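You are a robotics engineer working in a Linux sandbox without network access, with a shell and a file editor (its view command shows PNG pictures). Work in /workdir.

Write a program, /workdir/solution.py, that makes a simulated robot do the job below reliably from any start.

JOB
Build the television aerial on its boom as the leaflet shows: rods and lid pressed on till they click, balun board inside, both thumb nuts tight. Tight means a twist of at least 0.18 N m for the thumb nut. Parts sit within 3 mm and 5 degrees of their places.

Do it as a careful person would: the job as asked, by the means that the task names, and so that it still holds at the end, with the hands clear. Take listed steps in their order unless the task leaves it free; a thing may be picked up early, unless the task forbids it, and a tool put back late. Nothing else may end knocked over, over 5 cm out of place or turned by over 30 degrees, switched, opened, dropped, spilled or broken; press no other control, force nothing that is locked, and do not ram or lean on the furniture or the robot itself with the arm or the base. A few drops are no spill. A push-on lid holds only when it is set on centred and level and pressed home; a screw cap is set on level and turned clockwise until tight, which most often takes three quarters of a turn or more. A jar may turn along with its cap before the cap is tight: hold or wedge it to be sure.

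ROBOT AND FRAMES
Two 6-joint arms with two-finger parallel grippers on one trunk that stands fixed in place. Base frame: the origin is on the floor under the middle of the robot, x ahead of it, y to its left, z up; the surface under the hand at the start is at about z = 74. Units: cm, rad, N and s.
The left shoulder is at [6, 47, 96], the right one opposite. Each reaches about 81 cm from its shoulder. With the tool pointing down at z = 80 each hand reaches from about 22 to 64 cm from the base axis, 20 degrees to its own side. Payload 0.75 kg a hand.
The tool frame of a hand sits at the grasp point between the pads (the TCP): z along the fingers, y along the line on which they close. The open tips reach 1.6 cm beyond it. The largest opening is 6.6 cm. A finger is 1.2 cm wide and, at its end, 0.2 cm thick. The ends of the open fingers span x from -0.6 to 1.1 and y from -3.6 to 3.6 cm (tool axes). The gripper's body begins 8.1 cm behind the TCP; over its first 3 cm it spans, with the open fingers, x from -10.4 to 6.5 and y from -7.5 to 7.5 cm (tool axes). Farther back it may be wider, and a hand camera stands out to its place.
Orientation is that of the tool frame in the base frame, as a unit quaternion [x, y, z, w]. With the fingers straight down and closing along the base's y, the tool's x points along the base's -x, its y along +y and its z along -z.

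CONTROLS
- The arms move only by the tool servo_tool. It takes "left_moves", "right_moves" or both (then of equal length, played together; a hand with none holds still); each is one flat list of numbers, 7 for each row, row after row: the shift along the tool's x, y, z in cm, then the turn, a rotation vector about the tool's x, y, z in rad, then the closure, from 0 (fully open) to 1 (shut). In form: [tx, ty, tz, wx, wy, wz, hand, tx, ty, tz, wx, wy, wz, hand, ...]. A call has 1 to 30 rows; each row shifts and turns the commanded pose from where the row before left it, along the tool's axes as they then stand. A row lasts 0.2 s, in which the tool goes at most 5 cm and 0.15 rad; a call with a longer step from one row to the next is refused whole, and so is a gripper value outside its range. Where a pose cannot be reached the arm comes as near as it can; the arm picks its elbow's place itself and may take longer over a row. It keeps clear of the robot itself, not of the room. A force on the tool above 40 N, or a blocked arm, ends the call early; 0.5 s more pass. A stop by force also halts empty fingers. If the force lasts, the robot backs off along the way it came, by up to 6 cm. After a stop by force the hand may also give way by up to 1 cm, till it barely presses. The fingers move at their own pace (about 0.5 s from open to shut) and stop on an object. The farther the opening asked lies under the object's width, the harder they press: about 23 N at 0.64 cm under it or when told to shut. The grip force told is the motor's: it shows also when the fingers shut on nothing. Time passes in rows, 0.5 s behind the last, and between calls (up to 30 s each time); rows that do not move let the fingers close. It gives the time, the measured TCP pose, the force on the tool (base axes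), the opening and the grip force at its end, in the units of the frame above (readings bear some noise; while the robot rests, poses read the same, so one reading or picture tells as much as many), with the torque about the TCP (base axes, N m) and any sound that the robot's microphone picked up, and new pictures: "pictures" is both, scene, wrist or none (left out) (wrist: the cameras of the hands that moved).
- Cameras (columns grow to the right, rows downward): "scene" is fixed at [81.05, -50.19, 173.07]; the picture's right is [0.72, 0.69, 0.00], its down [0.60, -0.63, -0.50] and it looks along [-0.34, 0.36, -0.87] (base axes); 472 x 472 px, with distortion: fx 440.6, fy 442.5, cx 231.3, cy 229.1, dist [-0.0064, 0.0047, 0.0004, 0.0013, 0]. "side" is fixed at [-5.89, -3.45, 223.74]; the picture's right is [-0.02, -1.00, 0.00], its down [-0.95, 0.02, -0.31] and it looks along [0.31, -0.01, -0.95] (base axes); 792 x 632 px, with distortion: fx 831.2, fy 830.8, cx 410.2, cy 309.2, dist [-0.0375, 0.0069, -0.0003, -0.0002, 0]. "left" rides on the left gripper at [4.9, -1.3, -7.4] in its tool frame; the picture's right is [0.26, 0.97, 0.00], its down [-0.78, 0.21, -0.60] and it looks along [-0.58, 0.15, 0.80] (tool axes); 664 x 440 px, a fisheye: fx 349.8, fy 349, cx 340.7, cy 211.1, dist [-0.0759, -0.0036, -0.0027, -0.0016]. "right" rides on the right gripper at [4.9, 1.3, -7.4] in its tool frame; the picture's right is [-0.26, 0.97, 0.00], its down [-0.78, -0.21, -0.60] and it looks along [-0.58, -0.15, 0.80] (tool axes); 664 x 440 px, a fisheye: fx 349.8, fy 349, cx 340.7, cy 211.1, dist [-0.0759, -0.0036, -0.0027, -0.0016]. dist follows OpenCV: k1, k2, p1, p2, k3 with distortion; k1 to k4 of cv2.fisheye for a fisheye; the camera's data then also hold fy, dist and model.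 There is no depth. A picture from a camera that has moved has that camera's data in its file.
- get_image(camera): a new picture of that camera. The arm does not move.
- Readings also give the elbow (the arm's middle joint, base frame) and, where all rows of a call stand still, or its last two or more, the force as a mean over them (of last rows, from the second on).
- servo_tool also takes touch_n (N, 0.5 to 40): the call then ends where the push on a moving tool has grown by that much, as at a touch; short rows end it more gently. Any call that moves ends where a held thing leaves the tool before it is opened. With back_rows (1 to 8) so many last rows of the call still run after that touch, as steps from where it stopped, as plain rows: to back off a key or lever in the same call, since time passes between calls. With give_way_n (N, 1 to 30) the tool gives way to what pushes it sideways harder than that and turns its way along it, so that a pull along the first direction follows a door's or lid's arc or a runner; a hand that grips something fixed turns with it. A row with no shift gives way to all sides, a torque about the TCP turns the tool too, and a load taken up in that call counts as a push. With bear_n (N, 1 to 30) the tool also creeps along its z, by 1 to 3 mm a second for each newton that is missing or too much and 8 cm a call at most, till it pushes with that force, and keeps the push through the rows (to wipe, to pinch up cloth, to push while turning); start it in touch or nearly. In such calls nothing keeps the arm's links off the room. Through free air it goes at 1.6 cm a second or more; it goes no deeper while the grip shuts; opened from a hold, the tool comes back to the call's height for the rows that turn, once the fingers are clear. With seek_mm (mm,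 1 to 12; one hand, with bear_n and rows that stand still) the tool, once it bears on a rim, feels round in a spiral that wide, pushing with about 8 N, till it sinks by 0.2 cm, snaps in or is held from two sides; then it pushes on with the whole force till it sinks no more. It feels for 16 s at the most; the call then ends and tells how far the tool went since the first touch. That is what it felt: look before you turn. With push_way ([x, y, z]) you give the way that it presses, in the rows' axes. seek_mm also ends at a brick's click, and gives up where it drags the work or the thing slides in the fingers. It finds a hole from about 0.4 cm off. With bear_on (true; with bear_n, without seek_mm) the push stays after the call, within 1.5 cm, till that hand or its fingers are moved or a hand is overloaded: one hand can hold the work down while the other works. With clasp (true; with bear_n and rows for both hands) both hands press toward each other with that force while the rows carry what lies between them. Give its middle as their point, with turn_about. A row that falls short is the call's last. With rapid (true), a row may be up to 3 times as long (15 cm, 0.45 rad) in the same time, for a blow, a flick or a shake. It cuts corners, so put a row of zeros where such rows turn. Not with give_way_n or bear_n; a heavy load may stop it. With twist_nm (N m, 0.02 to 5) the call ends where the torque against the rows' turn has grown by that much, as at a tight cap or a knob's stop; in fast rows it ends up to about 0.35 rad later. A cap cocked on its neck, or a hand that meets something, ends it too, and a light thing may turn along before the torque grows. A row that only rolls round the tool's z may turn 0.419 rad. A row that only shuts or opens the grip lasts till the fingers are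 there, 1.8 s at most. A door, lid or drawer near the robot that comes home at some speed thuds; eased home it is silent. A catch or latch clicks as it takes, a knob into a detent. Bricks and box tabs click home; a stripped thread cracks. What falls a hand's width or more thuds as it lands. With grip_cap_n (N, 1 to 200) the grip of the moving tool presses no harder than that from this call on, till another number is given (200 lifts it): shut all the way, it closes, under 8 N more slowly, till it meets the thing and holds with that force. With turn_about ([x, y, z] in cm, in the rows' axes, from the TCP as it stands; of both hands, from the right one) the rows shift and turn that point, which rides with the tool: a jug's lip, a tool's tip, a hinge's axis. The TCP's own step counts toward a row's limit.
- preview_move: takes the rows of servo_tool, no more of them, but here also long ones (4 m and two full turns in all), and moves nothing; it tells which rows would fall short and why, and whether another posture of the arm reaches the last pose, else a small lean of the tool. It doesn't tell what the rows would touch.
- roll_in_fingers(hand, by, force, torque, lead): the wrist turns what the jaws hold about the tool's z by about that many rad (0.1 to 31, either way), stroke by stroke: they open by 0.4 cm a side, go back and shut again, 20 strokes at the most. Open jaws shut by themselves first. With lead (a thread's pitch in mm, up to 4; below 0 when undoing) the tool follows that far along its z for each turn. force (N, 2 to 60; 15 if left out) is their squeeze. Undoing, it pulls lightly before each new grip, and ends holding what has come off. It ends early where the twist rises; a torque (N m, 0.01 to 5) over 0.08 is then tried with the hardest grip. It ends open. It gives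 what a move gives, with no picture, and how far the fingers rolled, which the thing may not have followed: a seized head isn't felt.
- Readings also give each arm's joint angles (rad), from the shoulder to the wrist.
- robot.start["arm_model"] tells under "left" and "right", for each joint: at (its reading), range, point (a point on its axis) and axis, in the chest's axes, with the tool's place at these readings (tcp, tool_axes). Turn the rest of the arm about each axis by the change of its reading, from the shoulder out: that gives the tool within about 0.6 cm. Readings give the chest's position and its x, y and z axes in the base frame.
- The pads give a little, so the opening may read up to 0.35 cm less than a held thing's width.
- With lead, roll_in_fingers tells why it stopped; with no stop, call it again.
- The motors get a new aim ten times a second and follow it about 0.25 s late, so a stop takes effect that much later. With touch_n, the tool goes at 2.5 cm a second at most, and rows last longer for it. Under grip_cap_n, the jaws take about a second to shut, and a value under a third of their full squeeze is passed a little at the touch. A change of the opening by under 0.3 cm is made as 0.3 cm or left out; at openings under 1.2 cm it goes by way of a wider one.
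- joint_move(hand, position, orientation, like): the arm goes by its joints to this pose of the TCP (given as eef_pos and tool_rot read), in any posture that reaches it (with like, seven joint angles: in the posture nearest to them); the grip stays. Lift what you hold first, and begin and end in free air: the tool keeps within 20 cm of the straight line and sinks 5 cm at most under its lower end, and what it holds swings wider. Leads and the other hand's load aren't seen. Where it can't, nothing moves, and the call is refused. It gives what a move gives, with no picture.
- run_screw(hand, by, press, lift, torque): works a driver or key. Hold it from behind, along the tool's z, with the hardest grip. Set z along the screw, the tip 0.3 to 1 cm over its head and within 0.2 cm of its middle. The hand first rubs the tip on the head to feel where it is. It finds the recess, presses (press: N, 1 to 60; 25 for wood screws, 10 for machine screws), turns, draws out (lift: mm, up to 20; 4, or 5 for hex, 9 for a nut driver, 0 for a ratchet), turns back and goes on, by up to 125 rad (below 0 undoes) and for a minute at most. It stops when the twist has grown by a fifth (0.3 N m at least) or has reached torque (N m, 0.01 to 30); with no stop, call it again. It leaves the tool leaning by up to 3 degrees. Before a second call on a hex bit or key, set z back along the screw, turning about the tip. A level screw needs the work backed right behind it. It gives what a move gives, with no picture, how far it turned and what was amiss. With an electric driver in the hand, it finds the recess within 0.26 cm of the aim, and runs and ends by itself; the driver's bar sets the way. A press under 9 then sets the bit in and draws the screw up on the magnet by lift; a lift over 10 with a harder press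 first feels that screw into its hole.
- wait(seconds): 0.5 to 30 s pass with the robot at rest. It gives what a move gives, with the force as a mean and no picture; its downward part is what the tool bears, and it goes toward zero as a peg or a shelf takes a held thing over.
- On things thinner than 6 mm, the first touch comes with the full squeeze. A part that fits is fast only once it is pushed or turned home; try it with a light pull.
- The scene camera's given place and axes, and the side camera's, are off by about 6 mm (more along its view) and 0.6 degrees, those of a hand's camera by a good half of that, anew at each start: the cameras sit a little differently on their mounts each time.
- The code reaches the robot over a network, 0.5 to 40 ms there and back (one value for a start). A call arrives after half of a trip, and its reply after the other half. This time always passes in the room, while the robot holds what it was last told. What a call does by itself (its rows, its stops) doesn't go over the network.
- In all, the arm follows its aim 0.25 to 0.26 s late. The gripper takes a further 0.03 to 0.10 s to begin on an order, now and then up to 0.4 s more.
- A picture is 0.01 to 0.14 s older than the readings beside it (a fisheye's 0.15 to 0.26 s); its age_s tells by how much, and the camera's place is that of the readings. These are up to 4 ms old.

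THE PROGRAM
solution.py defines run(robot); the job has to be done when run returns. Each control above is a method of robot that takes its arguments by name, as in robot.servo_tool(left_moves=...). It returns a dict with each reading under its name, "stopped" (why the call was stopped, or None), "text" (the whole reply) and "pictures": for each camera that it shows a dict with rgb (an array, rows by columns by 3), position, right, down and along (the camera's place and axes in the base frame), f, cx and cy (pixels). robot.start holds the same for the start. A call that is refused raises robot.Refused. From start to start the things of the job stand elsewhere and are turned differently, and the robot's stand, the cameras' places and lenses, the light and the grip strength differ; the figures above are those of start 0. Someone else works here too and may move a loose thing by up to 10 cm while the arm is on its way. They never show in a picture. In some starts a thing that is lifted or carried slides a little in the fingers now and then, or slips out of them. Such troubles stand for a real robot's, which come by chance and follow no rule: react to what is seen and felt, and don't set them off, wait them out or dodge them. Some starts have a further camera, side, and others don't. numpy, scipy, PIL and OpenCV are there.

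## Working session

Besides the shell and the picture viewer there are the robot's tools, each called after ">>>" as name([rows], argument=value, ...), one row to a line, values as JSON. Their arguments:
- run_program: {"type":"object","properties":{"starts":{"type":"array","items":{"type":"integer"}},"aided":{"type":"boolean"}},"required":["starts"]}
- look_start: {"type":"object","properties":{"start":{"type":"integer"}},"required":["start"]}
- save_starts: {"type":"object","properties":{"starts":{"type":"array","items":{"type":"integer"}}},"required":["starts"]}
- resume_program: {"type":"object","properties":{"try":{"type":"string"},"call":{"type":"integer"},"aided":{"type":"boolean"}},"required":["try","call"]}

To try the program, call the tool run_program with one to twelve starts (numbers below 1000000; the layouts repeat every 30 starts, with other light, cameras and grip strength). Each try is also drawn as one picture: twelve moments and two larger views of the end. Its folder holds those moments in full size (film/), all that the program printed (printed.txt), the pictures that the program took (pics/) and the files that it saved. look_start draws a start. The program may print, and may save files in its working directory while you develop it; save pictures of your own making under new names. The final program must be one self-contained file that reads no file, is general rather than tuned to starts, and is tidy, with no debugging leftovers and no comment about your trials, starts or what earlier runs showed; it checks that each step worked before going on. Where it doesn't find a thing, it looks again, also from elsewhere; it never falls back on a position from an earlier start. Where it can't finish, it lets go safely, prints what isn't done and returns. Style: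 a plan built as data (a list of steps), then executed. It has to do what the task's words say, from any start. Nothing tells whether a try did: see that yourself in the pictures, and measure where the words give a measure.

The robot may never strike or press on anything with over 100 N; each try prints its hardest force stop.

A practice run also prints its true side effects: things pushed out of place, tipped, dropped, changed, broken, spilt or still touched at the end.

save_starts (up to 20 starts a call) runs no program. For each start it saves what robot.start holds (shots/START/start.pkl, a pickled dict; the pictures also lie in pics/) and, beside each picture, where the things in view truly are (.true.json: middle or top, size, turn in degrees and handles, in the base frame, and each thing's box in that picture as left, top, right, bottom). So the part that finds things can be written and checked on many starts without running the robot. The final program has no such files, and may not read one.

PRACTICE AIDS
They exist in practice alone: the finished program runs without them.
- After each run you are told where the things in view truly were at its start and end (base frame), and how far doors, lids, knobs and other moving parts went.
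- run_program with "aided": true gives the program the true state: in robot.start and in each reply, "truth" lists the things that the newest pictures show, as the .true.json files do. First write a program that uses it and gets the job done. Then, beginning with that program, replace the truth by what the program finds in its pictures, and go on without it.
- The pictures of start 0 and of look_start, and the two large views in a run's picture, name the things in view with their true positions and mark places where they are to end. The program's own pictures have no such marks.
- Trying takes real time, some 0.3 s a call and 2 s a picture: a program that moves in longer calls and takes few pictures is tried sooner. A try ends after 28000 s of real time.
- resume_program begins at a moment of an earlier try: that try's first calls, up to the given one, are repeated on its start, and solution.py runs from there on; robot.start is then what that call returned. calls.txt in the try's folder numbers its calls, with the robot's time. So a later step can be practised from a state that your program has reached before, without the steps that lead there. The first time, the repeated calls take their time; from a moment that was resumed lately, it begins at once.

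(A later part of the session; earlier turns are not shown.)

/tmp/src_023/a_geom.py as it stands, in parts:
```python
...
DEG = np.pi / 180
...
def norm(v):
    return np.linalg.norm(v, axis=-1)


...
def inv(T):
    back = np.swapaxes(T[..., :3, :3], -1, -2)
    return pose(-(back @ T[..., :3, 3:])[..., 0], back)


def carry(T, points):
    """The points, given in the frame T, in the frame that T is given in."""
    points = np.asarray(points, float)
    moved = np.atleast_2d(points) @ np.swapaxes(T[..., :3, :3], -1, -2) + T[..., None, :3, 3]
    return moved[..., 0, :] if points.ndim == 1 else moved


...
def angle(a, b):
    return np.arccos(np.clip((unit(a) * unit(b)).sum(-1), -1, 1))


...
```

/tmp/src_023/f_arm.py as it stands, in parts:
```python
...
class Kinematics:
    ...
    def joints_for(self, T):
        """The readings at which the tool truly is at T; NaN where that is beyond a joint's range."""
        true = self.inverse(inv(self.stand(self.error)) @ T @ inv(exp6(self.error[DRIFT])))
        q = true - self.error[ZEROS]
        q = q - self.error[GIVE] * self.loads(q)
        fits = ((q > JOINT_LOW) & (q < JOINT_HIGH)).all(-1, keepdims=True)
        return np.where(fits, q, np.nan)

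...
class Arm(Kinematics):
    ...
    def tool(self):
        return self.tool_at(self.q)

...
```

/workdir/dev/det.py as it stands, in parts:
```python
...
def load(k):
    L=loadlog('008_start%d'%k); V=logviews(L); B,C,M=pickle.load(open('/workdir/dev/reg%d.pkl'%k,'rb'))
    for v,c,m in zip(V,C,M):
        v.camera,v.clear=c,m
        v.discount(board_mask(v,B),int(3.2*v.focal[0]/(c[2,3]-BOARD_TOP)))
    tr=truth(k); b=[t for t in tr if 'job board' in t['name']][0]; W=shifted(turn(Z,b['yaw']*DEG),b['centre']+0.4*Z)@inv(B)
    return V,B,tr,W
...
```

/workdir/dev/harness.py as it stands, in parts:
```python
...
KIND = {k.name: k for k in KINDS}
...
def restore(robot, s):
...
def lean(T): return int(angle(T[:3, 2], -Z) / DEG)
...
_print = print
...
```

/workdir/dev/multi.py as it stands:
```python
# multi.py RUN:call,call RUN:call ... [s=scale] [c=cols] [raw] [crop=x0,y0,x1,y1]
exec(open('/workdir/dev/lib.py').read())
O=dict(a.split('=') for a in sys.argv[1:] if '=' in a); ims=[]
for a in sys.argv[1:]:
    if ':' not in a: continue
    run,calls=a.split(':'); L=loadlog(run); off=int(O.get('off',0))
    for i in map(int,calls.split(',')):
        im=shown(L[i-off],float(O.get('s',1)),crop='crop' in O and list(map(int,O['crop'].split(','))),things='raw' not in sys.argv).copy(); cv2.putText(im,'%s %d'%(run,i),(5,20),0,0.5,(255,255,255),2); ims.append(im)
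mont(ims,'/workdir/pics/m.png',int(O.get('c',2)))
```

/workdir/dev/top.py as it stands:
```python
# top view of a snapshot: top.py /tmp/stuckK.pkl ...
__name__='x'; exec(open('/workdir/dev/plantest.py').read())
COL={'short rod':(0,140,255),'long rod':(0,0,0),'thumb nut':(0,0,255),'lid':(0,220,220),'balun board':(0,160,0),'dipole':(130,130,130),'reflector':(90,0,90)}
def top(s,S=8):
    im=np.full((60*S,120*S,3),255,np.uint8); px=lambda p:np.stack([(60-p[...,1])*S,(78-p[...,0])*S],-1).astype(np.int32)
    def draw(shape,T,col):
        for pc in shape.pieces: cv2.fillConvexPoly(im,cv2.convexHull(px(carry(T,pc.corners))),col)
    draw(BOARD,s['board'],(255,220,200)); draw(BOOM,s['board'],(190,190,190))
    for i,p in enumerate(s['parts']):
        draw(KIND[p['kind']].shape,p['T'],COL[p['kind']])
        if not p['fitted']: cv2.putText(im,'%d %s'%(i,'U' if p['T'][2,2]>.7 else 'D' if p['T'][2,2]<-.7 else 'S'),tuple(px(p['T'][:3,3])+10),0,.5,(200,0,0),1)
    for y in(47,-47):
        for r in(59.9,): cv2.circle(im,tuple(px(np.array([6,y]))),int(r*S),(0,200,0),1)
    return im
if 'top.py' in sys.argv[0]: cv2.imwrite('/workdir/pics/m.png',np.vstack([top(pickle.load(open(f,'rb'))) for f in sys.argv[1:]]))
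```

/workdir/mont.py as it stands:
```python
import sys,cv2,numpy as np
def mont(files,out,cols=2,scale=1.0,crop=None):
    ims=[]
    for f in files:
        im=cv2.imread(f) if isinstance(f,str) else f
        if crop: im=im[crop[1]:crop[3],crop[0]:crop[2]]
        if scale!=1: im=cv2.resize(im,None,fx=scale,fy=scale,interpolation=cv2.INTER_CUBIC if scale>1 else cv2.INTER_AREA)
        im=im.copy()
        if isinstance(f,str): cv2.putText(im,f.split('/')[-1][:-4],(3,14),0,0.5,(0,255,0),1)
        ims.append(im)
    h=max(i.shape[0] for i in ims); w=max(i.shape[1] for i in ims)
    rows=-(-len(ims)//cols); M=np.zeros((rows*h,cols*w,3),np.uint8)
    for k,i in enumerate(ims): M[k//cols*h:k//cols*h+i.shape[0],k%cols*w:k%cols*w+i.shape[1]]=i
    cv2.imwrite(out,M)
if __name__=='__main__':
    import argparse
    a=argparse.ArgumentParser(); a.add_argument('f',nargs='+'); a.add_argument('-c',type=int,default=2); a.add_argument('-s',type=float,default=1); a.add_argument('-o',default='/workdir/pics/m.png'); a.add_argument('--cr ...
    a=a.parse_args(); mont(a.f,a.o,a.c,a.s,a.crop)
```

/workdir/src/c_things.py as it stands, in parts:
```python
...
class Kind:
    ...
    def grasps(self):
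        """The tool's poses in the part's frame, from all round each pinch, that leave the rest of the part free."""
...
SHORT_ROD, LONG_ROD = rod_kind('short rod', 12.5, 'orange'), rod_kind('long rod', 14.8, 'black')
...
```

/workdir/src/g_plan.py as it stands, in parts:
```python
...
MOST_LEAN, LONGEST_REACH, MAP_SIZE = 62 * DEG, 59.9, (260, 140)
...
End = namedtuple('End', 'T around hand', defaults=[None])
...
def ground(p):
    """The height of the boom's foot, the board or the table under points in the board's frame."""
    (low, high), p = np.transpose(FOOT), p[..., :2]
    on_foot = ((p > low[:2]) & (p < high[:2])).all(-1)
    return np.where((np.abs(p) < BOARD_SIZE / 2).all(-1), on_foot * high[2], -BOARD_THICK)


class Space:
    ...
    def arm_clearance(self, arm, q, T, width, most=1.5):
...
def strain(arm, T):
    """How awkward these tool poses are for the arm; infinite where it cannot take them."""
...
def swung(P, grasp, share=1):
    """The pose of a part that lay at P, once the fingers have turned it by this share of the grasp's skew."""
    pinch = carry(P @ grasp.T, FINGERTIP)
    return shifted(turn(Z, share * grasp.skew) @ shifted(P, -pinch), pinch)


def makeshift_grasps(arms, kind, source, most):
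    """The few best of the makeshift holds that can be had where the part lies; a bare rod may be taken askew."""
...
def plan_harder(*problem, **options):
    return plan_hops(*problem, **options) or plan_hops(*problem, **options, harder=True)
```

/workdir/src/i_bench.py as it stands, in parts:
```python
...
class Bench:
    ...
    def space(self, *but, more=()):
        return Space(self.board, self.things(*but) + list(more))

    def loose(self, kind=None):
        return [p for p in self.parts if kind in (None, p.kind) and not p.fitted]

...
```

```bash
cd /workdir && export OMP_NUM_THREADS=1 && cat > /tmp/t2.py <<'E'
exec(open('/workdir/dev/lib.py').read())
S=pickle.load(open('/workdir/runs/025_start30/states.pkl','rb'))
pickle.dump(S[53],open('/tmp/stuck30.pkl','wb'))
b=restore(None,S[53]); bench=b.bench
part=min(bench.loose(LONG_ROD),key=lambda p:norm(p.T[:2,3]-[58,-4])); _print(part.T.round(2),bench.board[:3,3])
src=End(part.T,bench.space(part))
for n in (24,80):
    G=makeshift_grasps(b.arms,LONG_ROD,src,n); _print(len(G))
for g in G[:20]:
    T=swung(part.T,g)@g.T
    _print(g.width,round(g.skew/DEG),g.opening,'%.1f'%g.penalty,lean(T),T[:3,3].round(1),[float(strain(a,T).round(1)) for a in b.arms])
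c=plan_harder(b.arms,LONG_ROD,[src],[],bench.space(part)); _print(c and [(h.arm.side,h.grasp.width,h.grasp.skew,h.target[:3,3]) for h in c.hops])
# all regular grasps
for a in b.arms:
    T=part.T@np.array([g.T for g in LONG_ROD.grasps]); s=strain(a,T); ok=np.isfinite(s)&(angle(T[:,:3,2],-Z)<MOST_LEAN)
    _print(a.side,ok.sum())
    for i in np.flatnonzero(ok)[:40]:
        g=LONG_ROD.grasps[i]; _print('   ',g.width,'%.1f'%g.penalty,lean(T[i]),T[i,:3,3].round(1),'%.1f'%s[i],'%.2f'%src.around.arm_clearance(a,a.joints_for(T[i]),T[i],g.opening))
E
python3 /tmp/t2.py; python3 dev/top.py /tmp/stuck30.pkl
```

```text
[[ 0.02 -0.55 -0.84 58.64]
 [ 0.02 -0.84  0.55 -4.68]
 [-1.   -0.02 -0.01 75.11]
 [ 0.    0.    0.    1.  ]] [45.  -4.  74.8]
0
0
None
left 102
    2.6 1.0 50 [57.2 -3.8 76.8] 4.9 -0.90
    0.8 3.9 61 [57.5 -0.3 75.8] 4.6 -2.37
    0.8 3.9 61 [58.   0.2 75.7] 4.5 -2.32
    0.8 3.9 60 [57.3 -0.7 75.7] 4.7 -3.96
    0.8 3.9 61 [57.3 -0.9 75.7] 4.6 -3.86
    0.8 5.2 61 [57.4 -0.2 75.8] 4.6 -2.29
    0.8 5.2 61 [58.   0.3 75.7] 4.4 -2.24
    0.8 5.2 60 [57.2 -0.6 75.8] 4.7 -3.96
    0.8 5.2 60 [57.6  0.  75.8] 4.9 -3.82
    0.8 5.2 61 [57.1 -0.8 75.8] 4.5 -3.86
    0.8 5.2 61 [57.4 -0.2 75.8] 5.1 -3.92
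    0.8 4.0 48 [57.7 -0.4 76. ] 4.2 -0.62
    0.8 4.0 48 [58.2  0.1 75.9] 4.2 -0.62
    0.8 4.0 45 [57.5 -0.6 76. ] 3.6 -1.29
    0.8 4.0 45 [58.  -0.  75.9] 3.6 -0.57
    0.8 4.0 45 [57.5 -0.8 76. ] 3.7 -2.08
    0.8 4.0 45 [57.9 -0.2 76. ] 3.7 -0.54
    0.8 4.0 46 [57.7 -0.3 76. ] 4.7 -0.96
    0.8 5.4 48 [57.6 -0.3 76.1] 4.1 -0.51
    0.8 5.4 48 [58.1  0.2 76. ] 4.1 -0.51
    0.8 5.4 45 [57.5 -0.5 76.1] 3.5 -1.18
    0.8 5.4 45 [57.9  0.  76. ] 3.5 -0.46
    0.8 5.4 45 [57.4 -0.7 76.1] 3.6 -1.91
    0.8 5.4 45 [57.8 -0.1 76.1] 3.6 -0.42
    0.8 5.4 46 [57.3 -0.9 76. ] 4.7 -2.36
    0.8 5.4 46 [57.6 -0.3 76.1] 4.6 -0.96
    0.8 4.0 48 [54.4 -5.4 75.9] 4.7 -1.41
    0.8 4.0 48 [54.9 -5.  75.7] 4.7 -0.76
    0.8 4.0 45 [54.3 -5.6 75.9] 4.4 -1.68
    0.8 4.0 45 [54.7 -5.1 75.8] 4.4 -1.34
    0.8 5.4 48 [54.3 -5.3 76. ] 4.6 -1.35
    0.8 5.4 48 [54.8 -4.8 75.8] 4.6 -0.64
    0.8 5.4 45 [54.2 -5.5 76. ] 4.3 -1.68
    0.8 5.4 45 [54.6 -5.  75.9] 4.3 -1.34
    0.8 5.4 45 [54.5 -5.1 76. ] 4.8 -2.40
    0.8 3.9 61 [54.2 -5.3 75.6] 5.0 -4.01
    0.8 3.9 61 [54.8 -4.9 75.5] 4.7 -3.71
    0.8 3.9 60 [54.  -5.7 75.6] 4.6 -3.79
    0.8 3.9 60 [54.4 -5.1 75.6] 4.8 -3.92
    0.8 5.2 61 [54.1 -5.2 75.7] 4.9 -4.01
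right 259
    0.8 3.9 49 [54.8 -7.  75.6] 3.6 -0.95
    0.8 3.9 49 [55.3 -6.6 76. ] 3.7 -0.77
    0.8 3.9 57 [54.6 -7.  75.4] 3.8 -3.07
    0.8 3.9 57 [55.1 -6.8 75.9] 3.7 -1.01
    0.8 5.2 49 [54.8 -7.1 75.7] 3.6 -0.82
    0.8 5.2 49 [55.3 -6.8 76.1] 3.7 -0.74
    0.8 5.2 57 [54.6 -7.1 75.5] 3.7 -2.97
    0.8 5.2 57 [55.1 -6.9 76. ] 3.7 -0.91
    0.8 3.5 34 [54.7 -6.8 75.8] 2.7 -0.50
    0.8 3.5 34 [55.2 -6.3 76.2] 2.9 -0.50
    0.8 3.5 43 [54.6 -6.9 75.6] 2.4 -0.53
    0.8 3.5 43 [55.  -6.5 76.1] 2.3 -0.53
    0.8 3.5 52 [54.6 -6.9 75.5] 2.9 -2.57
    0.8 3.5 52 [54.9 -6.6 76. ] 2.8 -0.66
    0.8 4.9 34 [54.7 -6.9 75.9] 2.6 -0.36
    0.8 4.9 34 [55.1 -6.4 76.3] 2.8 -0.36
    0.8 4.9 43 [54.6 -7.  75.8] 2.3 -0.44
    0.8 4.9 43 [55.  -6.6 76.2] 2.3 -0.40
    0.8 4.9 52 [54.5 -7.1 75.6] 2.8 -2.46
    0.8 4.9 52 [54.9 -6.8 76.1] 2.8 -0.66
    0.8 3.0 21 [54.7 -6.6 76. ] 3.0 -1.00
    0.8 3.0 21 [55.  -6.  76.2] 3.4 -0.23
    0.8 3.0 31 [54.6 -6.7 75.8] 1.6 -1.24
    0.8 3.0 31 [54.9 -6.2 76.2] 1.5 -0.77
    0.8 3.0 41 [54.5 -6.8 75.7] 2.8 -1.27
    0.8 3.0 41 [54.8 -6.3 76.1] 2.6 -1.21
    0.8 3.0 51 [54.5 -6.9 75.5] 3.7 -1.99
    0.8 3.0 51 [54.7 -6.5 76. ] 3.7 -1.29
    0.8 3.0 61 [54.4 -6.9 75.3] 3.4 -4.97
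    0.8 3.0 61 [54.6 -6.6 75.9] 3.6 -4.26
    0.8 4.4 21 [54.6 -6.6 76.1] 2.9 -0.99
    0.8 4.4 21 [55.  -6.  76.4] 3.3 -0.07
    0.8 4.4 31 [54.5 -6.8 76. ] 1.6 -1.24
    0.8 4.4 31 [54.9 -6.2 76.3] 1.5 -0.77
    0.8 4.4 41 [54.4 -6.9 75.8] 2.8 -1.37
    0.8 4.4 41 [54.7 -6.4 76.3] 2.6 -1.22
    0.8 4.4 51 [54.4 -7.  75.6] 3.7 -1.88
    0.8 4.4 51 [54.6 -6.6 76.1] 3.7 -1.29
    0.8 4.4 61 [54.3 -7.  75.3] 3.3 -4.89
    0.8 4.4 61 [54.5 -6.7 76. ] 3.6 -4.17
```

View /workdir/pics/m.png

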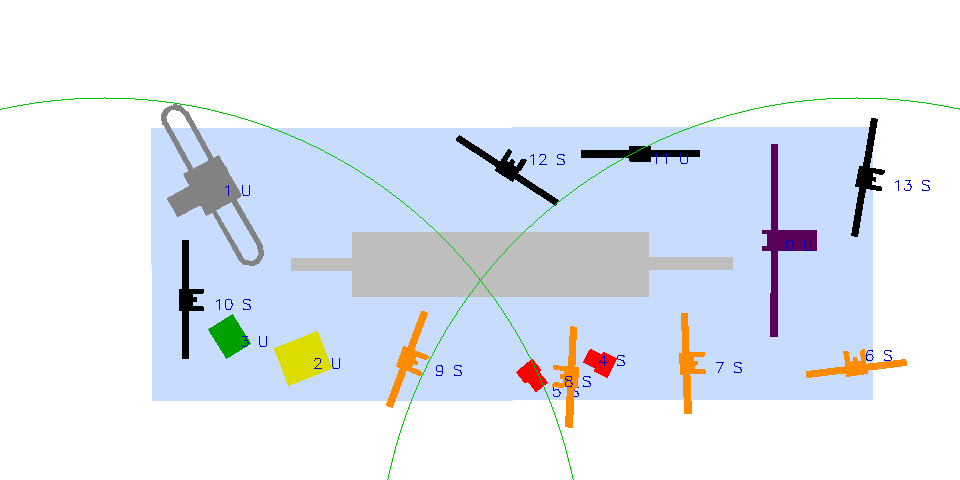

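```bash
cd /workdir && export OMP_NUM_THREADS=1 && python3 dev/multi.py 025_start30:53 s=1.6 && cat src/e_fit.py
```

```text
# ------------------------------------------------- fitting shapes to pictures

ROUNDING = 0.03  # how far a real, rounded edge may lie from its model


class Belief:
    """A pose that pictures may correct, unless it comes without a covariance."""

    def __init__(self, T, covariance=None):
        self.T, self.prior, self.covariance = T, T, covariance
        self.info = None if covariance is None else np.linalg.inv(covariance)


Sight = namedtuple('Sight', 'view camera shape body')


def relative(sight):
    return inv(sight.camera.T) @ sight.body.T


def colour_score(sight, most=250):
    """How many pixels that the shape would fill have its colours, less those that have not."""
    shape, view, T = sight.shape, sight.view, relative(sight)
    every = -(-len(shape.face) // most)
    p = carry(T, shape.face[::every])
    facing = np.maximum(-(p * (shape.normal[::every] @ np.swapaxes(T[..., :3, :3], -1, -2))).sum(-1), 0)
    pixels = every * shape.area[::every] * facing / norm(p) ** 3 * view.focal[0] ** 2
    rows, columns = view.index(view.pixels(p))
    gain = 2 * view.suits[shape.face_colour[::every], rows, columns].astype(np.float32) - 1
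    return (pixels * gain * view.clear[rows, columns]).sum(-1)


def search(sights, belief, scales=(1, 0.6, 0.35, 0.2), count=250, most=250, worth=30, seed=0):
    """Moves the belief, within its doubt, to where the shapes' colours suit the pictures best."""
    root, random = np.linalg.cholesky(belief.covariance), np.random.default_rng(seed)
    best = np.linalg.solve(root, log6(inv(belief.prior) @ belief.T))
    for scale in scales:
        trials = np.vstack([best, best + scale * random.normal(size=(count, 6))])
        belief.T = belief.prior @ exp6(trials @ root.T)
        score = sum(colour_score(sight, most) for sight in sights) - 0.5 * worth * (trials ** 2).sum(1)
        best = trials[score.argmax()]
    belief.T = belief.prior @ exp6(root @ best)
    return score.max()


def in_sight(sight, points, others):
    """Which points (camera frame) are in the picture and behind neither fingers nor other things."""
    clear = sight.view.usable(sight.view.pixels(points))
    for other in others:
        if other.view is sight.view and other is not sight and clear.any():
            back = inv(relative(other))
            eye, p = back[:3, 3], carry(back, points)
            along = p - eye
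            t = np.clip((along @ (other.shape.centre - eye)) / (along * along).sum(1), 0, 1)
            near = clear & (np.linalg.norm(eye + t[:, None] * along - other.shape.centre, axis=1) < other.shape.radius)
            if near.any():
                clear[near] = ~other.shape.hides(eye, p[near] - 0.15 * unit(along[near]), 0.03)
    return clear


def edge_points(sight, others):
    """The shape's visible edge points: camera frame place, pixel, outward normal in the picture."""
    shape, view, T = sight.shape, sight.view, relative(sight)
    index, rim = shape.outline(inv(T)[:3, 3])
    p = carry(T, shape.edge[index])
    keep = in_sight(sight, p, others)
    index, rim, p = index[keep], rim[keep], p[keep]
    uv, J = view.pixels(p), view.pixel_jacobian(p)
    along = np.einsum('nij,nj->ni', J, shape.tangent[index] @ T[:3, :3].T)
    out = np.einsum('nij,nj->ni', J, (shape.side1[index] + shape.side2[index]) @ T[:3, :3].T)
    normal = unit(along[:, ::-1] * [1, -1])
    normal *= np.where((normal * out).sum(1) < 0, -1, 1)[:, None]
    weight = np.clip(np.linalg.norm(along, axis=1) * shape.spacing[index] / 6, 0, 1.5)
    return index, rim, p, uv, normal, np.einsum('ni,nij->nj', normal, J), weight


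def fit(sights, reaches=(8, 4, 3), covers=(), faith=0.25):
    """Moves the beliefs till the shapes' edges lie on edges of the pictures.

    Gives each sight's share of supported edge points and their number, and leaves on each belief the
    covariance that remains."""
    free = []
    for belief in [b for s in sights for b in (s.camera, s.body)]:
        if belief.info is not None and not any(belief is b for b in free):
            free.append(belief)
    slot = {id(b): slice(6 * k, 6 * k + 6) for k, b in enumerate(free)}
    size, everything = 6 * len(free), list(sights) + list(covers)
    for reach in reaches:
        points = []
        for k, sight in enumerate(sights):
            index, rim, p, uv, normal, slope, weight = edge_points(sight, everything)
            J = np.zeros((len(p), size))
            if id(sight.camera) in slot:
                J[:, slot[id(sight.camera)]] = -np.hstack([slope, np.cross(p, slope)])
            if id(sight.body) in slot:
                local = slope @ relative(sight)[:3, :3]
                J[:, slot[id(sight.body)]] = np.hstack([local, np.cross(sight.shape.edge[index], local)])
            offset, strength = sight.view.edges_across(uv, normal, reach, sight.shape.edge_colour[index], rim)
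            points.append((J, offset, strength, weight, np.full(len(p), k), ROUNDING * sight.view.focal[0] / norm(p)))
        J, offset, strength, weight, owner, slop = map(np.concatenate, zip(*points))
        prior, pull = np.zeros((size, size)), np.zeros(size)
        for b in free:
            prior[slot[id(b)], slot[id(b)]] = b.info
            pull[slot[id(b)]] = b.info @ log6(inv(b.T) @ b.prior)
        step = np.zeros(size)
        for sigma in np.hypot(np.geomspace(0.6 * reach, max(0.65, 0.15 * reach), 8)[:, None], slop):
            share = strength * np.exp(-0.5 * ((offset - (J @ step)[:, None]) / sigma[:, None]) ** 2)
            share /= share.sum(1, keepdims=True) + 0.08
            trust = weight * faith / np.maximum(sigma, 1.0) ** 2
            H = J.T @ (J * (trust * share.sum(1))[:, None]) + prior
            step = np.linalg.solve(H, J.T @ (trust * (share * offset).sum(1)) + pull)
        for b in free:
            b.T = b.T @ exp6(step[slot[id(b)]])
    covariance = np.linalg.inv(H)
    for b in free:
        b.covariance = covariance[slot[id(b)], slot[id(b)]]
    hit = (strength * (np.abs(offset - (J @ step)[:, None]) < 1 + slop[:, None])).max(1) > 0.15
    total = np.bincount(owner, weight, len(sights))
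    return np.bincount(owner, weight * hit, len(sights)) / np.maximum(total, 1e-6), total
```

View /workdir/pics/m.png

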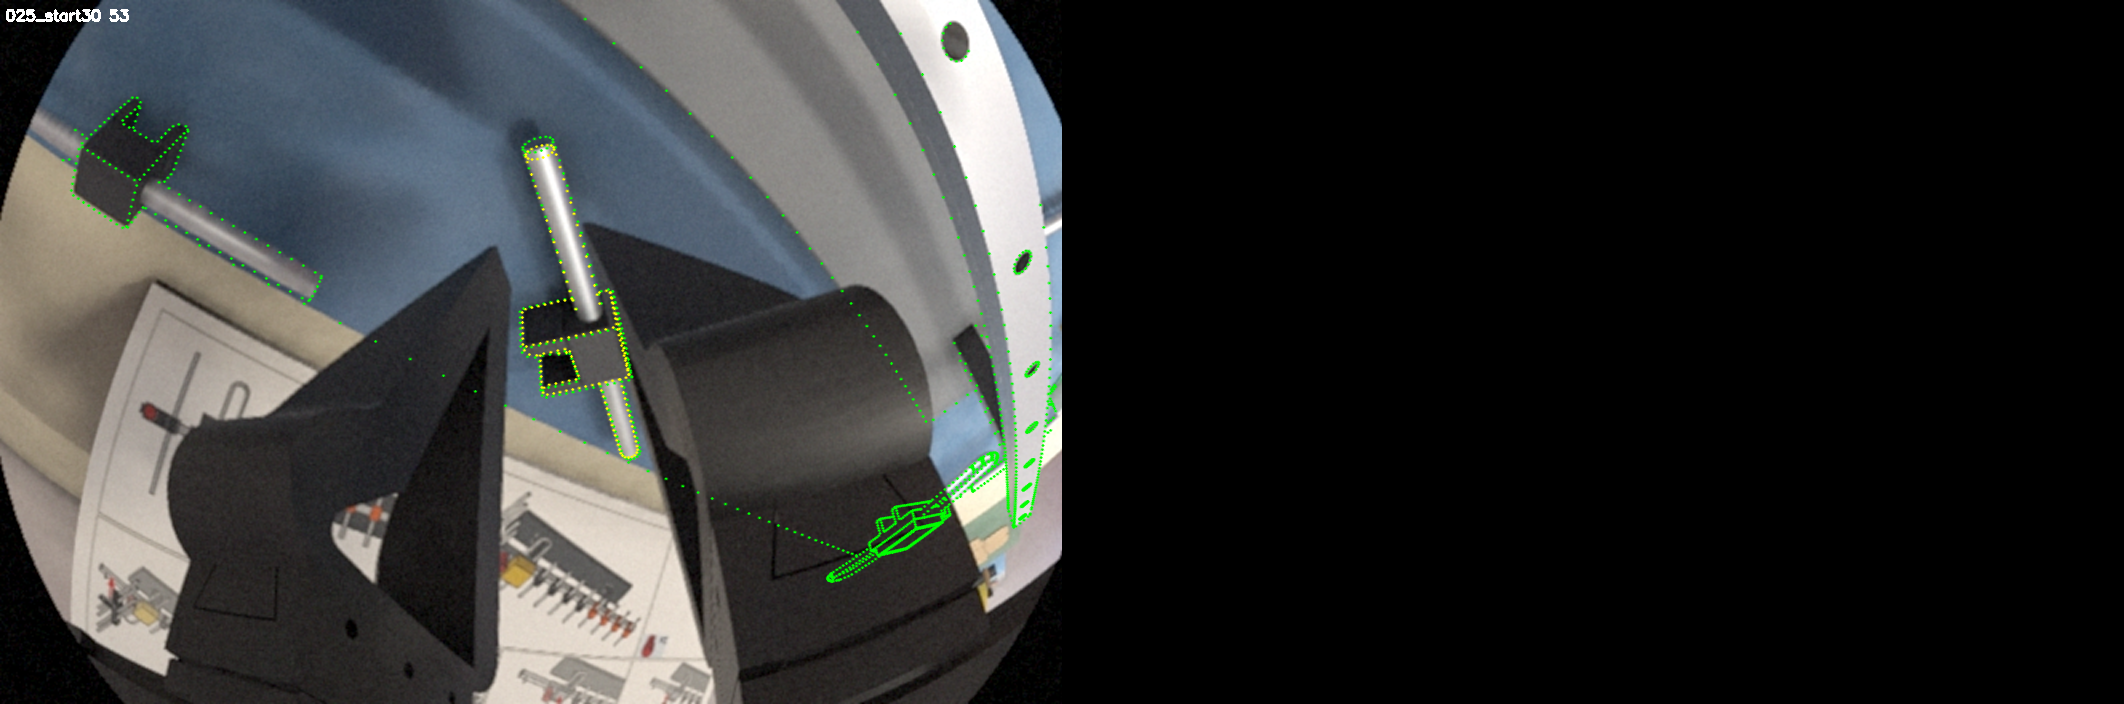

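```bash
cd /workdir && grep -v -e gate -e 'press [0-9]' -e FITTED -e snap runs/025_start30/trace.txt | sed -n 36,110p; cat dev/bex.py dev/cover.py
```

```text
183 431   exact True [-0.3 -0.0 0.3|0.2 0.8 0.0] sup 0.88 fill 0.92 n 131
190 445   hold [1.0 -0.3 0.4|-0.3 0.5 -0.2] sup 0.85 fill 0.87 n 151 w 0.66
194 451 PICK short rod right at [ 36. -43.] lean 40 49 w 2.6 to [36.  3. 75.]
196 459   exact True [-1.3 -0.4 0.5|-0.1 0.5 0.1] sup 0.93 fill 0.95 n 133
204 475   hold [-0.0 -0.1 1.1|0.4 0.2 -0.3] sup 0.90 fill 0.93 n 103 w 2.52
207 480 PICK short rod left at [36.  3.] lean 0 0 w 1.8 to [45.  8. 82.]
210 491   exact True [-1.8 0.4 -1.0|0.1 0.2 0.5] sup 0.89 fill 0.93 n 116
216 505   hold [0.3 0.1 0.5|-0.2 -0.2 0.2] sup 0.89 fill 0.93 n 133 w 1.71
230 523 PICK long rod right at [ 59. -20.] lean 20 19 w 1.8 to [ 45. -11.  82.]
233 536   exact True [0.0 0.2 -1.7|-0.4 0.4 -0.4] sup 0.84 fill 0.92 n 121
240 550   hold [0.1 -0.3 4.0|0.1 -1.1 -0.5] sup 0.88 fill 0.93 n 133 w 1.71
258 575 PICK long rod left at [41. 35.] lean 40 49 w 2.6 to [36.  3. 75.]
261 586   exact True [0.5 0.5 -1.4|-1.4 0.8 0.7] sup 0.63 fill 0.56 n 148
267 602   hold [0.1 0.1 -0.5|-0.3 -0.0 0.6] sup 0.84 fill 0.95 n 130 w 2.52
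271 608 PICK long rod left at [36.  3.] lean 9 9 w 1.8 to [45.  3. 82.]
273 616   exact True [-1.3 -1.5 -3.0|-0.5 -0.9 0.7] sup 0.86 fill 0.74 n 123
283 634   hold [0.3 0.1 -0.3|-0.1 0.1 0.3] sup 0.89 fill 0.99 n 141 w 1.71
297 657 PICK long rod right at [ 55. -50.] lean 4 0 w 2.6 to [ 39. -43.  76.]
300 671   exact True [2.6 0.5 0.7|0.5 -6.5 0.7] sup 0.78 fill 0.97 n 166
307 688   hold [-0.1 -0.2 1.0|0.2 -5.4 0.2] sup 0.82 fill 0.98 n 210 w 2.52
311 694 PICK long rod right at [ 39. -43.] lean 49 39 w 2.6 to [ 57. -45.  75.]
313 703   exact True [-0.5 0.1 -0.1|-0.4 1.1 0.4] sup 0.79 fill 0.93 n 162
317 711 STOP stopped in row 7 (right hand): the held thing left the tool; the commanded pose is now the measured one
317 711 press on the four long rods: stopped in row 7 (right hand): the held thing left the tool; the commanded pose is now the measured one
324 725 stock 14
324 725 PICK long rod right at [ 41. -38.] lean 49 39 w 2.6 to [ 57. -45.  75.]
326 744   exact True [0.4 -0.5 -1.1|-0.2 1.1 0.4] sup 0.74 fill 0.92 n 162
333 762   hold [0.0 -0.1 -0.0|0.0 0.3 0.6] sup 0.86 fill 0.91 n 179 w 2.52
336 767 PICK long rod right at [ 57. -45.] lean 9 9 w 1.8 to [45. -6. 82.]
338 776   exact True [0.1 -0.5 -0.8|-0.4 -0.5 0.1] sup 0.90 fill 0.96 n 124
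349 798   hold [-0.5 -0.1 -0.2|0.5 -0.2 -0.0] sup 0.87 fill 0.98 n 138 w 1.71
360 812 press on the four long rods: no way to bring a long rod to its place
364 839 stock 14
364 839 PICK long rod right at [58. -5.] lean 40 40 w 0.8 to [ 36. -31.  76.]
366 861   exact True [3.7 -7.6 4.5|-1.5 -0.1 1.8] sup 0.88 fill 0.97 n 64
374 874 press on the four long rods: no free way
375 877   hold [4.7 -0.5 -5.2|0.3 -1.5 0.3] sup 0.93 fill 0.88 n 44 w 0.7
375 877 press on the four long rods: no free way
376 882   hold [0.1 0.0 -0.1|0.0 0.2 0.0] sup 0.89 fill 0.86 n 44 w 0.7
376 882 press on the four long rods: no free way
377 887 SOUND heard pop
384 903 stock 14
384 903 PICK long rod right at [54. -2.] lean 41 42 w 0.8 to [ 36. -29.  76.]
386 926   exact True [5.2 -4.1 1.5|-0.3 -0.0 -0.5] sup 0.82 fill 0.95 n 99
386 926 press on the four long rods: the long rod lies differently
386 926 press on the four long rods: no way to bring a long rod to its place
390 969 stock 14
390 969 PICK long rod right at [54. -2.] lean 41 42 w 0.8 to [ 36. -29.  76.]
392 987   exact True [2.9 -1.1 1.6|-0.0 -5.7 -4.4] sup 0.87 fill 0.94 n 76
392 987 press on the four long rods: the long rod lies differently
392 987 press on the four long rods: no way to bring a long rod to its place
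396 1026 stock 14
396 1026 PICK long rod right at [54. -2.] lean 41 42 w 0.8 to [ 36. -29.  76.]
398 1048   exact True [1.9 -1.1 0.9|-0.2 0.5 -1.6] sup 0.81 fill 0.91 n 103
398 1048 press on the four long rods: the long rod lies differently
398 1048 press on the four long rods: no way to bring a long rod to its place
402 1087 stock 14
402 1087 PICK long rod right at [54. -2.] lean 41 42 w 0.8 to [ 36. -29.  76.]
404 1108   exact True [5.4 -4.0 1.3|-0.6 -0.6 -0.6] sup 0.83 fill 0.96 n 100
404 1108 press on the four long rods: the long rod lies differently
404 1108 press on the four long rods: no way to bring a long rod to its place
408 1148 stock 14
408 1148 PICK long rod right at [54. -2.] lean 40 39 w 0.8 to [ 39. -43.  76.]
410 1173   exact True [3.3 -7.4 -1.4|1.7 -2.0 3.9] sup 0.79 fill 0.97 n 49
410 1173 press on the four long rods: the long rod lies differently
410 1173 Not done: press on the four long rods; set the dipole on its stud; tighten the dipole's thumb nut; lay the balun board in; press on the lid; set the reflector on its stud; tighten the reflector's thumb nut
# bex.py N RUN... : close-look benchmark with perturbed priors
__name__='x'; exec(open('/workdir/dev/replay.py').read())
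import copy
def err(kind,A,B):
    c=kind.shape.centre; tw=B@turn(Z,np.arange(0,360,1 if kind.folds>2 else 360/kind.folds)*DEG); return norm(carry(A,c)-carry(B,c)),gap(A,tw)[1].min()
REF=pickle.load(open('/tmp/ref.pkl','rb')) if os.path.exists('/tmp/ref.pkl') else {}
n=bad=0; t=0
for run in sys.argv[2:]:
    for i,N,v,arm,bench,said in cases(run):
        if 'part' not in N: continue
        kind=KIND[N['part'][0]]; part=min(bench.loose(kind),key=lambda p:gap(p.T,N['part'][1])[0]); known=bench.things(part); rnd=np.random.default_rng(i); C=pose(kind.shape.centre)
        if (run,i) not in REF:
            f=max((refine(kind,T,[v],bench.board,known) for T in(part.T,N['part'][1])),key=merit)
            if merit(f)<1.6: f=max([f]+[refine(kind,part.T@C@exp6(rnd.normal(size=6)*[.25,.25,.25,.07,.12,.07])@inv(C),[v],bench.board,known,False) for _ in range(40)],key=merit)
            REF[run,i]=tuple(f); pickle.dump(REF,open('/tmp/ref.pkl','wb'))
        ref=Find(*REF[run,i]); out=[]; rnd=np.random.default_rng(i)
        if not convincing(ref): _print(run,i,kind.name,'no reference',np.round(ref[1:],2)); continue
        off=(np.abs(carry(inv(bench.board)@ref.T,kind.shape.corners)[:,:2])>BOARD_SIZE/2).any()
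        for k in range(int(sys.argv[1])*(3 if off else 1)):
            P=pose(carry(ref.T,kind.shape.centre)); T=P@exp6(rnd.normal(size=6)*([.3,.3,.2,.12,.12,.07] if off else [.3,.3,.05,.01,.01,.07]))@inv(P)@ref.T
            part.T,part.seen_close=T,False; t0=time.time(); ok=bench.place_exactly(part,v); t+=time.time()-t0; e=err(kind,part.T,ref.T); n+=1
            if not ok or e[0]>.2 or e[1]>6*DEG: bad+=1; out.append('%s %.1f %.0f'%(ok,10*e[0],e[1]/DEG))
        if out: _print(run,i,kind.name,'off' if off else '',np.round(ref[1:],2),out,flush=True)
_print('bad',bad,'of',n,'time %.2f'%(t/n))
# cover.py N : share of random lying poses behind the boom that can be picked
__name__='x'; exec(open('/workdir/dev/plantest.py').read())
rnd=np.random.default_rng(0); S=loadstart(0); arms=[Kinematics(S,s) for s in('left','right')]; bad=[]; BAD=[]; n=0; t=time.time()
LAY=[layout(k) for k in range(30)]
if len(sys.argv)>2:
    for name in NAME.values():
        P=np.array([p[1][:3,3] for B,ps in LAY for p in ps if p[0] is name]); _print(name.name,P.min(0),P.max(0),'far centre',[p[:2].round().tolist() for p in P if p[0]>50 and abs(p[1])<15])
    _print(np.array([B[:3,3] for B,_ in LAY]).min(0),np.array([B[:3,3] for B,_ in LAY]).max(0))
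while n<int(sys.argv[1]):
    B=LAY[rnd.integers(30)][0]; kind=[LONG_ROD,SHORT_ROD][int(rnd.integers(6)==0)]; r=rnd.choice(3,p=[.15,.7,.15]); p=np.array([rnd.uniform(-18,18),rnd.uniform(5,19),0])
    T=B@settled(kind,shifted(turn(Z,rnd.uniform(0,7))@kind.rests[r],p)); sp=Space(B,[(BOOM,B),(LEAFLET,B@pose([0,22,-.8]))])
    if min(sh.clearance(carry(inv(P)@T,kind.shape.cloud)) for sh,P in[(BOOM,B),(LEAFLET,B@pose([0,22,-.8]))])<.1: continue
    n+=1; c=plan_harder(arms,kind,[End(T,sp)],[],sp); c or BAD.append((kind.name,T,B))
    if not c: bad.append((kind.name[0],int(r),T[:2,3].round().tolist(),int(p[1]),int(np.arctan2(T[1,1],T[0,1])/DEG%180)))
pickle.dump(BAD,open('/tmp/bad.pkl','wb')); _print(len(bad),'of',n,'%.0f s'%(time.time()-t)); [_print(b) for b in sorted(bad)]
```

```bash
cd /workdir && export OMP_NUM_THREADS=1 && cat dev/replay.py && cat > dev/sunk.py <<'E'
# sunk.py RUN... : how far close looks put parts under the ground, and how they then sat in the fingers
exec(open('/workdir/dev/lib.py').read())
for run in sys.argv[1:]:
    L=pickle.load(open('/workdir/runs/%s/log.pkl'%run,'rb')); out=[]; last=None
    for i,e in enumerate(L):
        N={}
        for n in e['notes']: N.update(n)
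        if 'part' in N:
            kind=KIND[N['part'][0]]; T=N['part'][1]; p=carry(inv(N['board'])@T,kind.shape.cloud); last=(i,kind,T,(ground(p)-p[:,2]).max())
        if 'hold' in N and last:
            H,H0=N['hold'][1],N['hold0']; tool=last[2]@inv(H0); d=carry(tool@H,last[1].shape.centre)-carry(last[2],last[1].shape.centre)
            out.append((last[3],d[2],last[0],last[1].name)); last=None
    a=np.array([o[:2] for o in out]); _print(run,len(a),'sunk mean %.2f sd %.2f'%(a[:,0].mean(),a[:,0].std()),'corr %.2f'%np.corrcoef(a.T)[0,1],[(o[2],o[3],round(float(o[0]),2),round(float(o[1]),2)) for o in out if abs(o[0])>.2])
E
python3 dev/sunk.py 025_start30 025_start33 025_start36 025_start37 025_start41 $(cd runs; ls -d 023_*)
```

```text
# replay.py [hold|exact] RUN... : redo logged in-hand and lying fits with the present code
exec(open('/workdir/dev/lib.py').read())
def notes(e):
    N = {}
    for n in e['notes']: N.update(n)
    return N
def cases(run):
    L = loadlog(run); last = {}; board = None
    for i, e in enumerate(L):
        N = notes(e); P = e['r'].get('pictures') or {}
        if 'camera' in N: last[N['view']] = N
        if not ('hold0' in N or 'part' in N or 'far' in N): continue
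        s = list(P)[0]; v = View(P[s]); v.opening = e['r'][s + '_width']
        class R: start = L[0]['r']
        arm = Arm(R, s); arm.take(e['r']); v.q = arm.q; arm.error[SEAT] = log6(inv(arm.mount) @ last[s]['seat'])
        bench = make_bench(last[s]['board'], last[s].get('leaflet')); bench.parts = [Part(KIND[k], T) for k, T in last[s]['things']]
        v.camera = N['camera'] if 'camera' in N else v.camera
        if 'hold0' not in N: Bench.mask_fingers(arm, v)
        v.discount(bench.board); arm.camera_at = lambda q, c=v.camera: c
        yield i, N, v, arm, bench, ' '.join(n['say'] for n in e['notes'] if 'say' in n)
if __name__ == '__main__':
    ims = []
    for run in sys.argv[2:]:
        n = 0; t = time.time()
        for i, N, v, arm, bench, said in cases(run):
            if 'hold0' in N and sys.argv[1] == 'hold':
                kind = KIND[N['hold'][0]]; f = bench.find_hold(arm, v, kind, N['hold0']); n += 1
                d = None if f is None else log6(inv(pose(FINGERTIP)) @ f.T @ inv(N['hold'][1]) @ pose(FINGERTIP))
                if f is None or 'None' in said or norm(d[:3]) > .05 or norm(d[3:]) > 1.2 * DEG or merit(f) < 1.4:
                    print(run, i, kind.name, 'None' if f is None else mm(d) + ' sup %.2f fill %.2f' % (f.support, f.fill), '| was', said[-50:])
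                    im = overlay(v, [(kind.shape, N['hold0'] if f is None else f.T)], 1, camera=arm.seat, col=(255, 0, 255))[:330, 100:580].copy(); cv2.putText(im, '%s %d' % (run, i), (5, 20), 0, .5, (255, 255, 255), 2); ims.append(im)
            if 'part' in N and sys.argv[1] == 'exact':
                kind = KIND[N['part'][0]]; part = min(bench.loose(kind), key=lambda p: gap(p.T, N['part'][1])[0]); ok = bench.place_exactly(part, v); n += 1
                d = log6(inv(N['part'][1]) @ part.T); f = refine(kind, part.T, [v], bench.board, bench.things(part))
                if not ok or 'False' in said or norm(d[:3]) > .1 or norm(d[3:]) > 2 * DEG and kind is not NUT or merit(f) < 1.35:
                    print(run, i, kind.name, ok, mm(d), 'sup %.2f fill %.2f' % (f.support, f.fill), '| was', said[-70:])
                    im = overlay(v, [(kind.shape, part.T)], 1, col=(0, 255, 255))[:330, 100:580].copy(); cv2.putText(im, '%s %d' % (run, i), (5, 20), 0, .5, (255, 255, 255), 2); ims.append(im)
        print(run, n, 'cases %.0f s' % (time.time() - t))
    if ims: mont(ims[:16], '/workdir/pics/m.png', 4)
025_start30 18 sunk mean 0.07 sd 0.13 corr 0.51 [(273, 'long rod', 0.32, 0.03), (366, 'long rod', 0.39, 0.27)]
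025_start33 34 sunk mean 0.09 sd 0.12 corr 0.60 [(260, 'long rod', 0.27, 0.05), (270, 'long rod', 0.29, -0.02), (326, 'long rod', 0.28, -0.03), (375, 'long rod', 0.21, -0.07), (584, 'reflector', -0.26, -0.13), (604, 'thumb nut', 0.32, 0.08)]
025_start36 31 sunk mean 0.08 sd 0.11 corr 0.40 [(86, 'short rod', 0.21, 0.01), (232, 'long rod', 0.35, 0.07), (470, 'long rod', 0.28, 0.11), (677, 'reflector', -0.33, -0.04)]
025_start37 35 sunk mean 0.09 sd 0.17 corr 0.53 [(406, 'dipole', 0.93, 0.14)]
025_start41 35 sunk mean 0.09 sd 0.13 corr 0.59 [(264, 'long rod', 0.34, 0.1), (362, 'long rod', 0.66, 0.21), (430, 'long rod', 0.22, -0.03), (468, 'dipole', 0.22, 0.02)]
023_start43 32 sunk mean 0.12 sd 0.19 corr 0.28 [(300, 'long rod', 0.29, -0.08), (319, 'long rod', 0.26, 0.13), (440, 'dipole', 0.9, -0.01), (451, 'dipole', 0.64, 0.0)]
023_start44 35 sunk mean 0.07 sd 0.12 corr 0.24 [(49, 'long rod', 0.21, 0.11), (439, 'dipole', 0.25, 0.01), (617, 'reflector', -0.44, -0.08)]
023_start46 34 sunk mean 0.07 sd 0.09 corr 0.51 [(404, 'dipole', 0.21, 0.03), (598, 'thumb nut', 0.25, 0.19)]
023_start47 31 sunk mean 0.08 sd 0.11 corr 0.52 [(269, 'long rod', 0.3, 0.07), (317, 'long rod', 0.29, 0.01), (401, 'dipole', 0.21, 0.06), (503, 'balun board', 0.21, -0.0)]
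023_start48 36 sunk mean 0.09 sd 0.12 corr -0.01 [(156, 'short rod', 0.23, -0.01), (208, 'short rod', 0.21, -0.04), (275, 'long rod', 0.24, -0.43), (362, 'long rod', 0.22, -2.02), (463, 'thumb nut', 0.37, 0.22), (634, 'reflector', -0.4, -0.25)]
023_start49 34 sunk mean 0.06 sd 0.11 corr 0.26 [(238, 'long rod', 0.26, 0.08), (313, 'long rod', 0.3, -0.01), (415, 'long rod', 0.2, -0.08), (638, 'reflector', -0.34, -0.12)]
023_start50 33 sunk mean 0.10 sd 0.09 corr 0.28 [(337, 'long rod', 0.22, -0.03), (430, 'dipole', 0.23, -0.02), (561, 'lid', 0.21, 0.06), (611, 'thumb nut', 0.25, 0.02)]
023_start53 21 sunk mean 0.08 sd 0.12 corr 0.67 [(341, 'long rod', 0.33, 0.06), (405, 'long rod', 0.37, 0.07), (485, 'long rod', 0.21, 0.04)]
```

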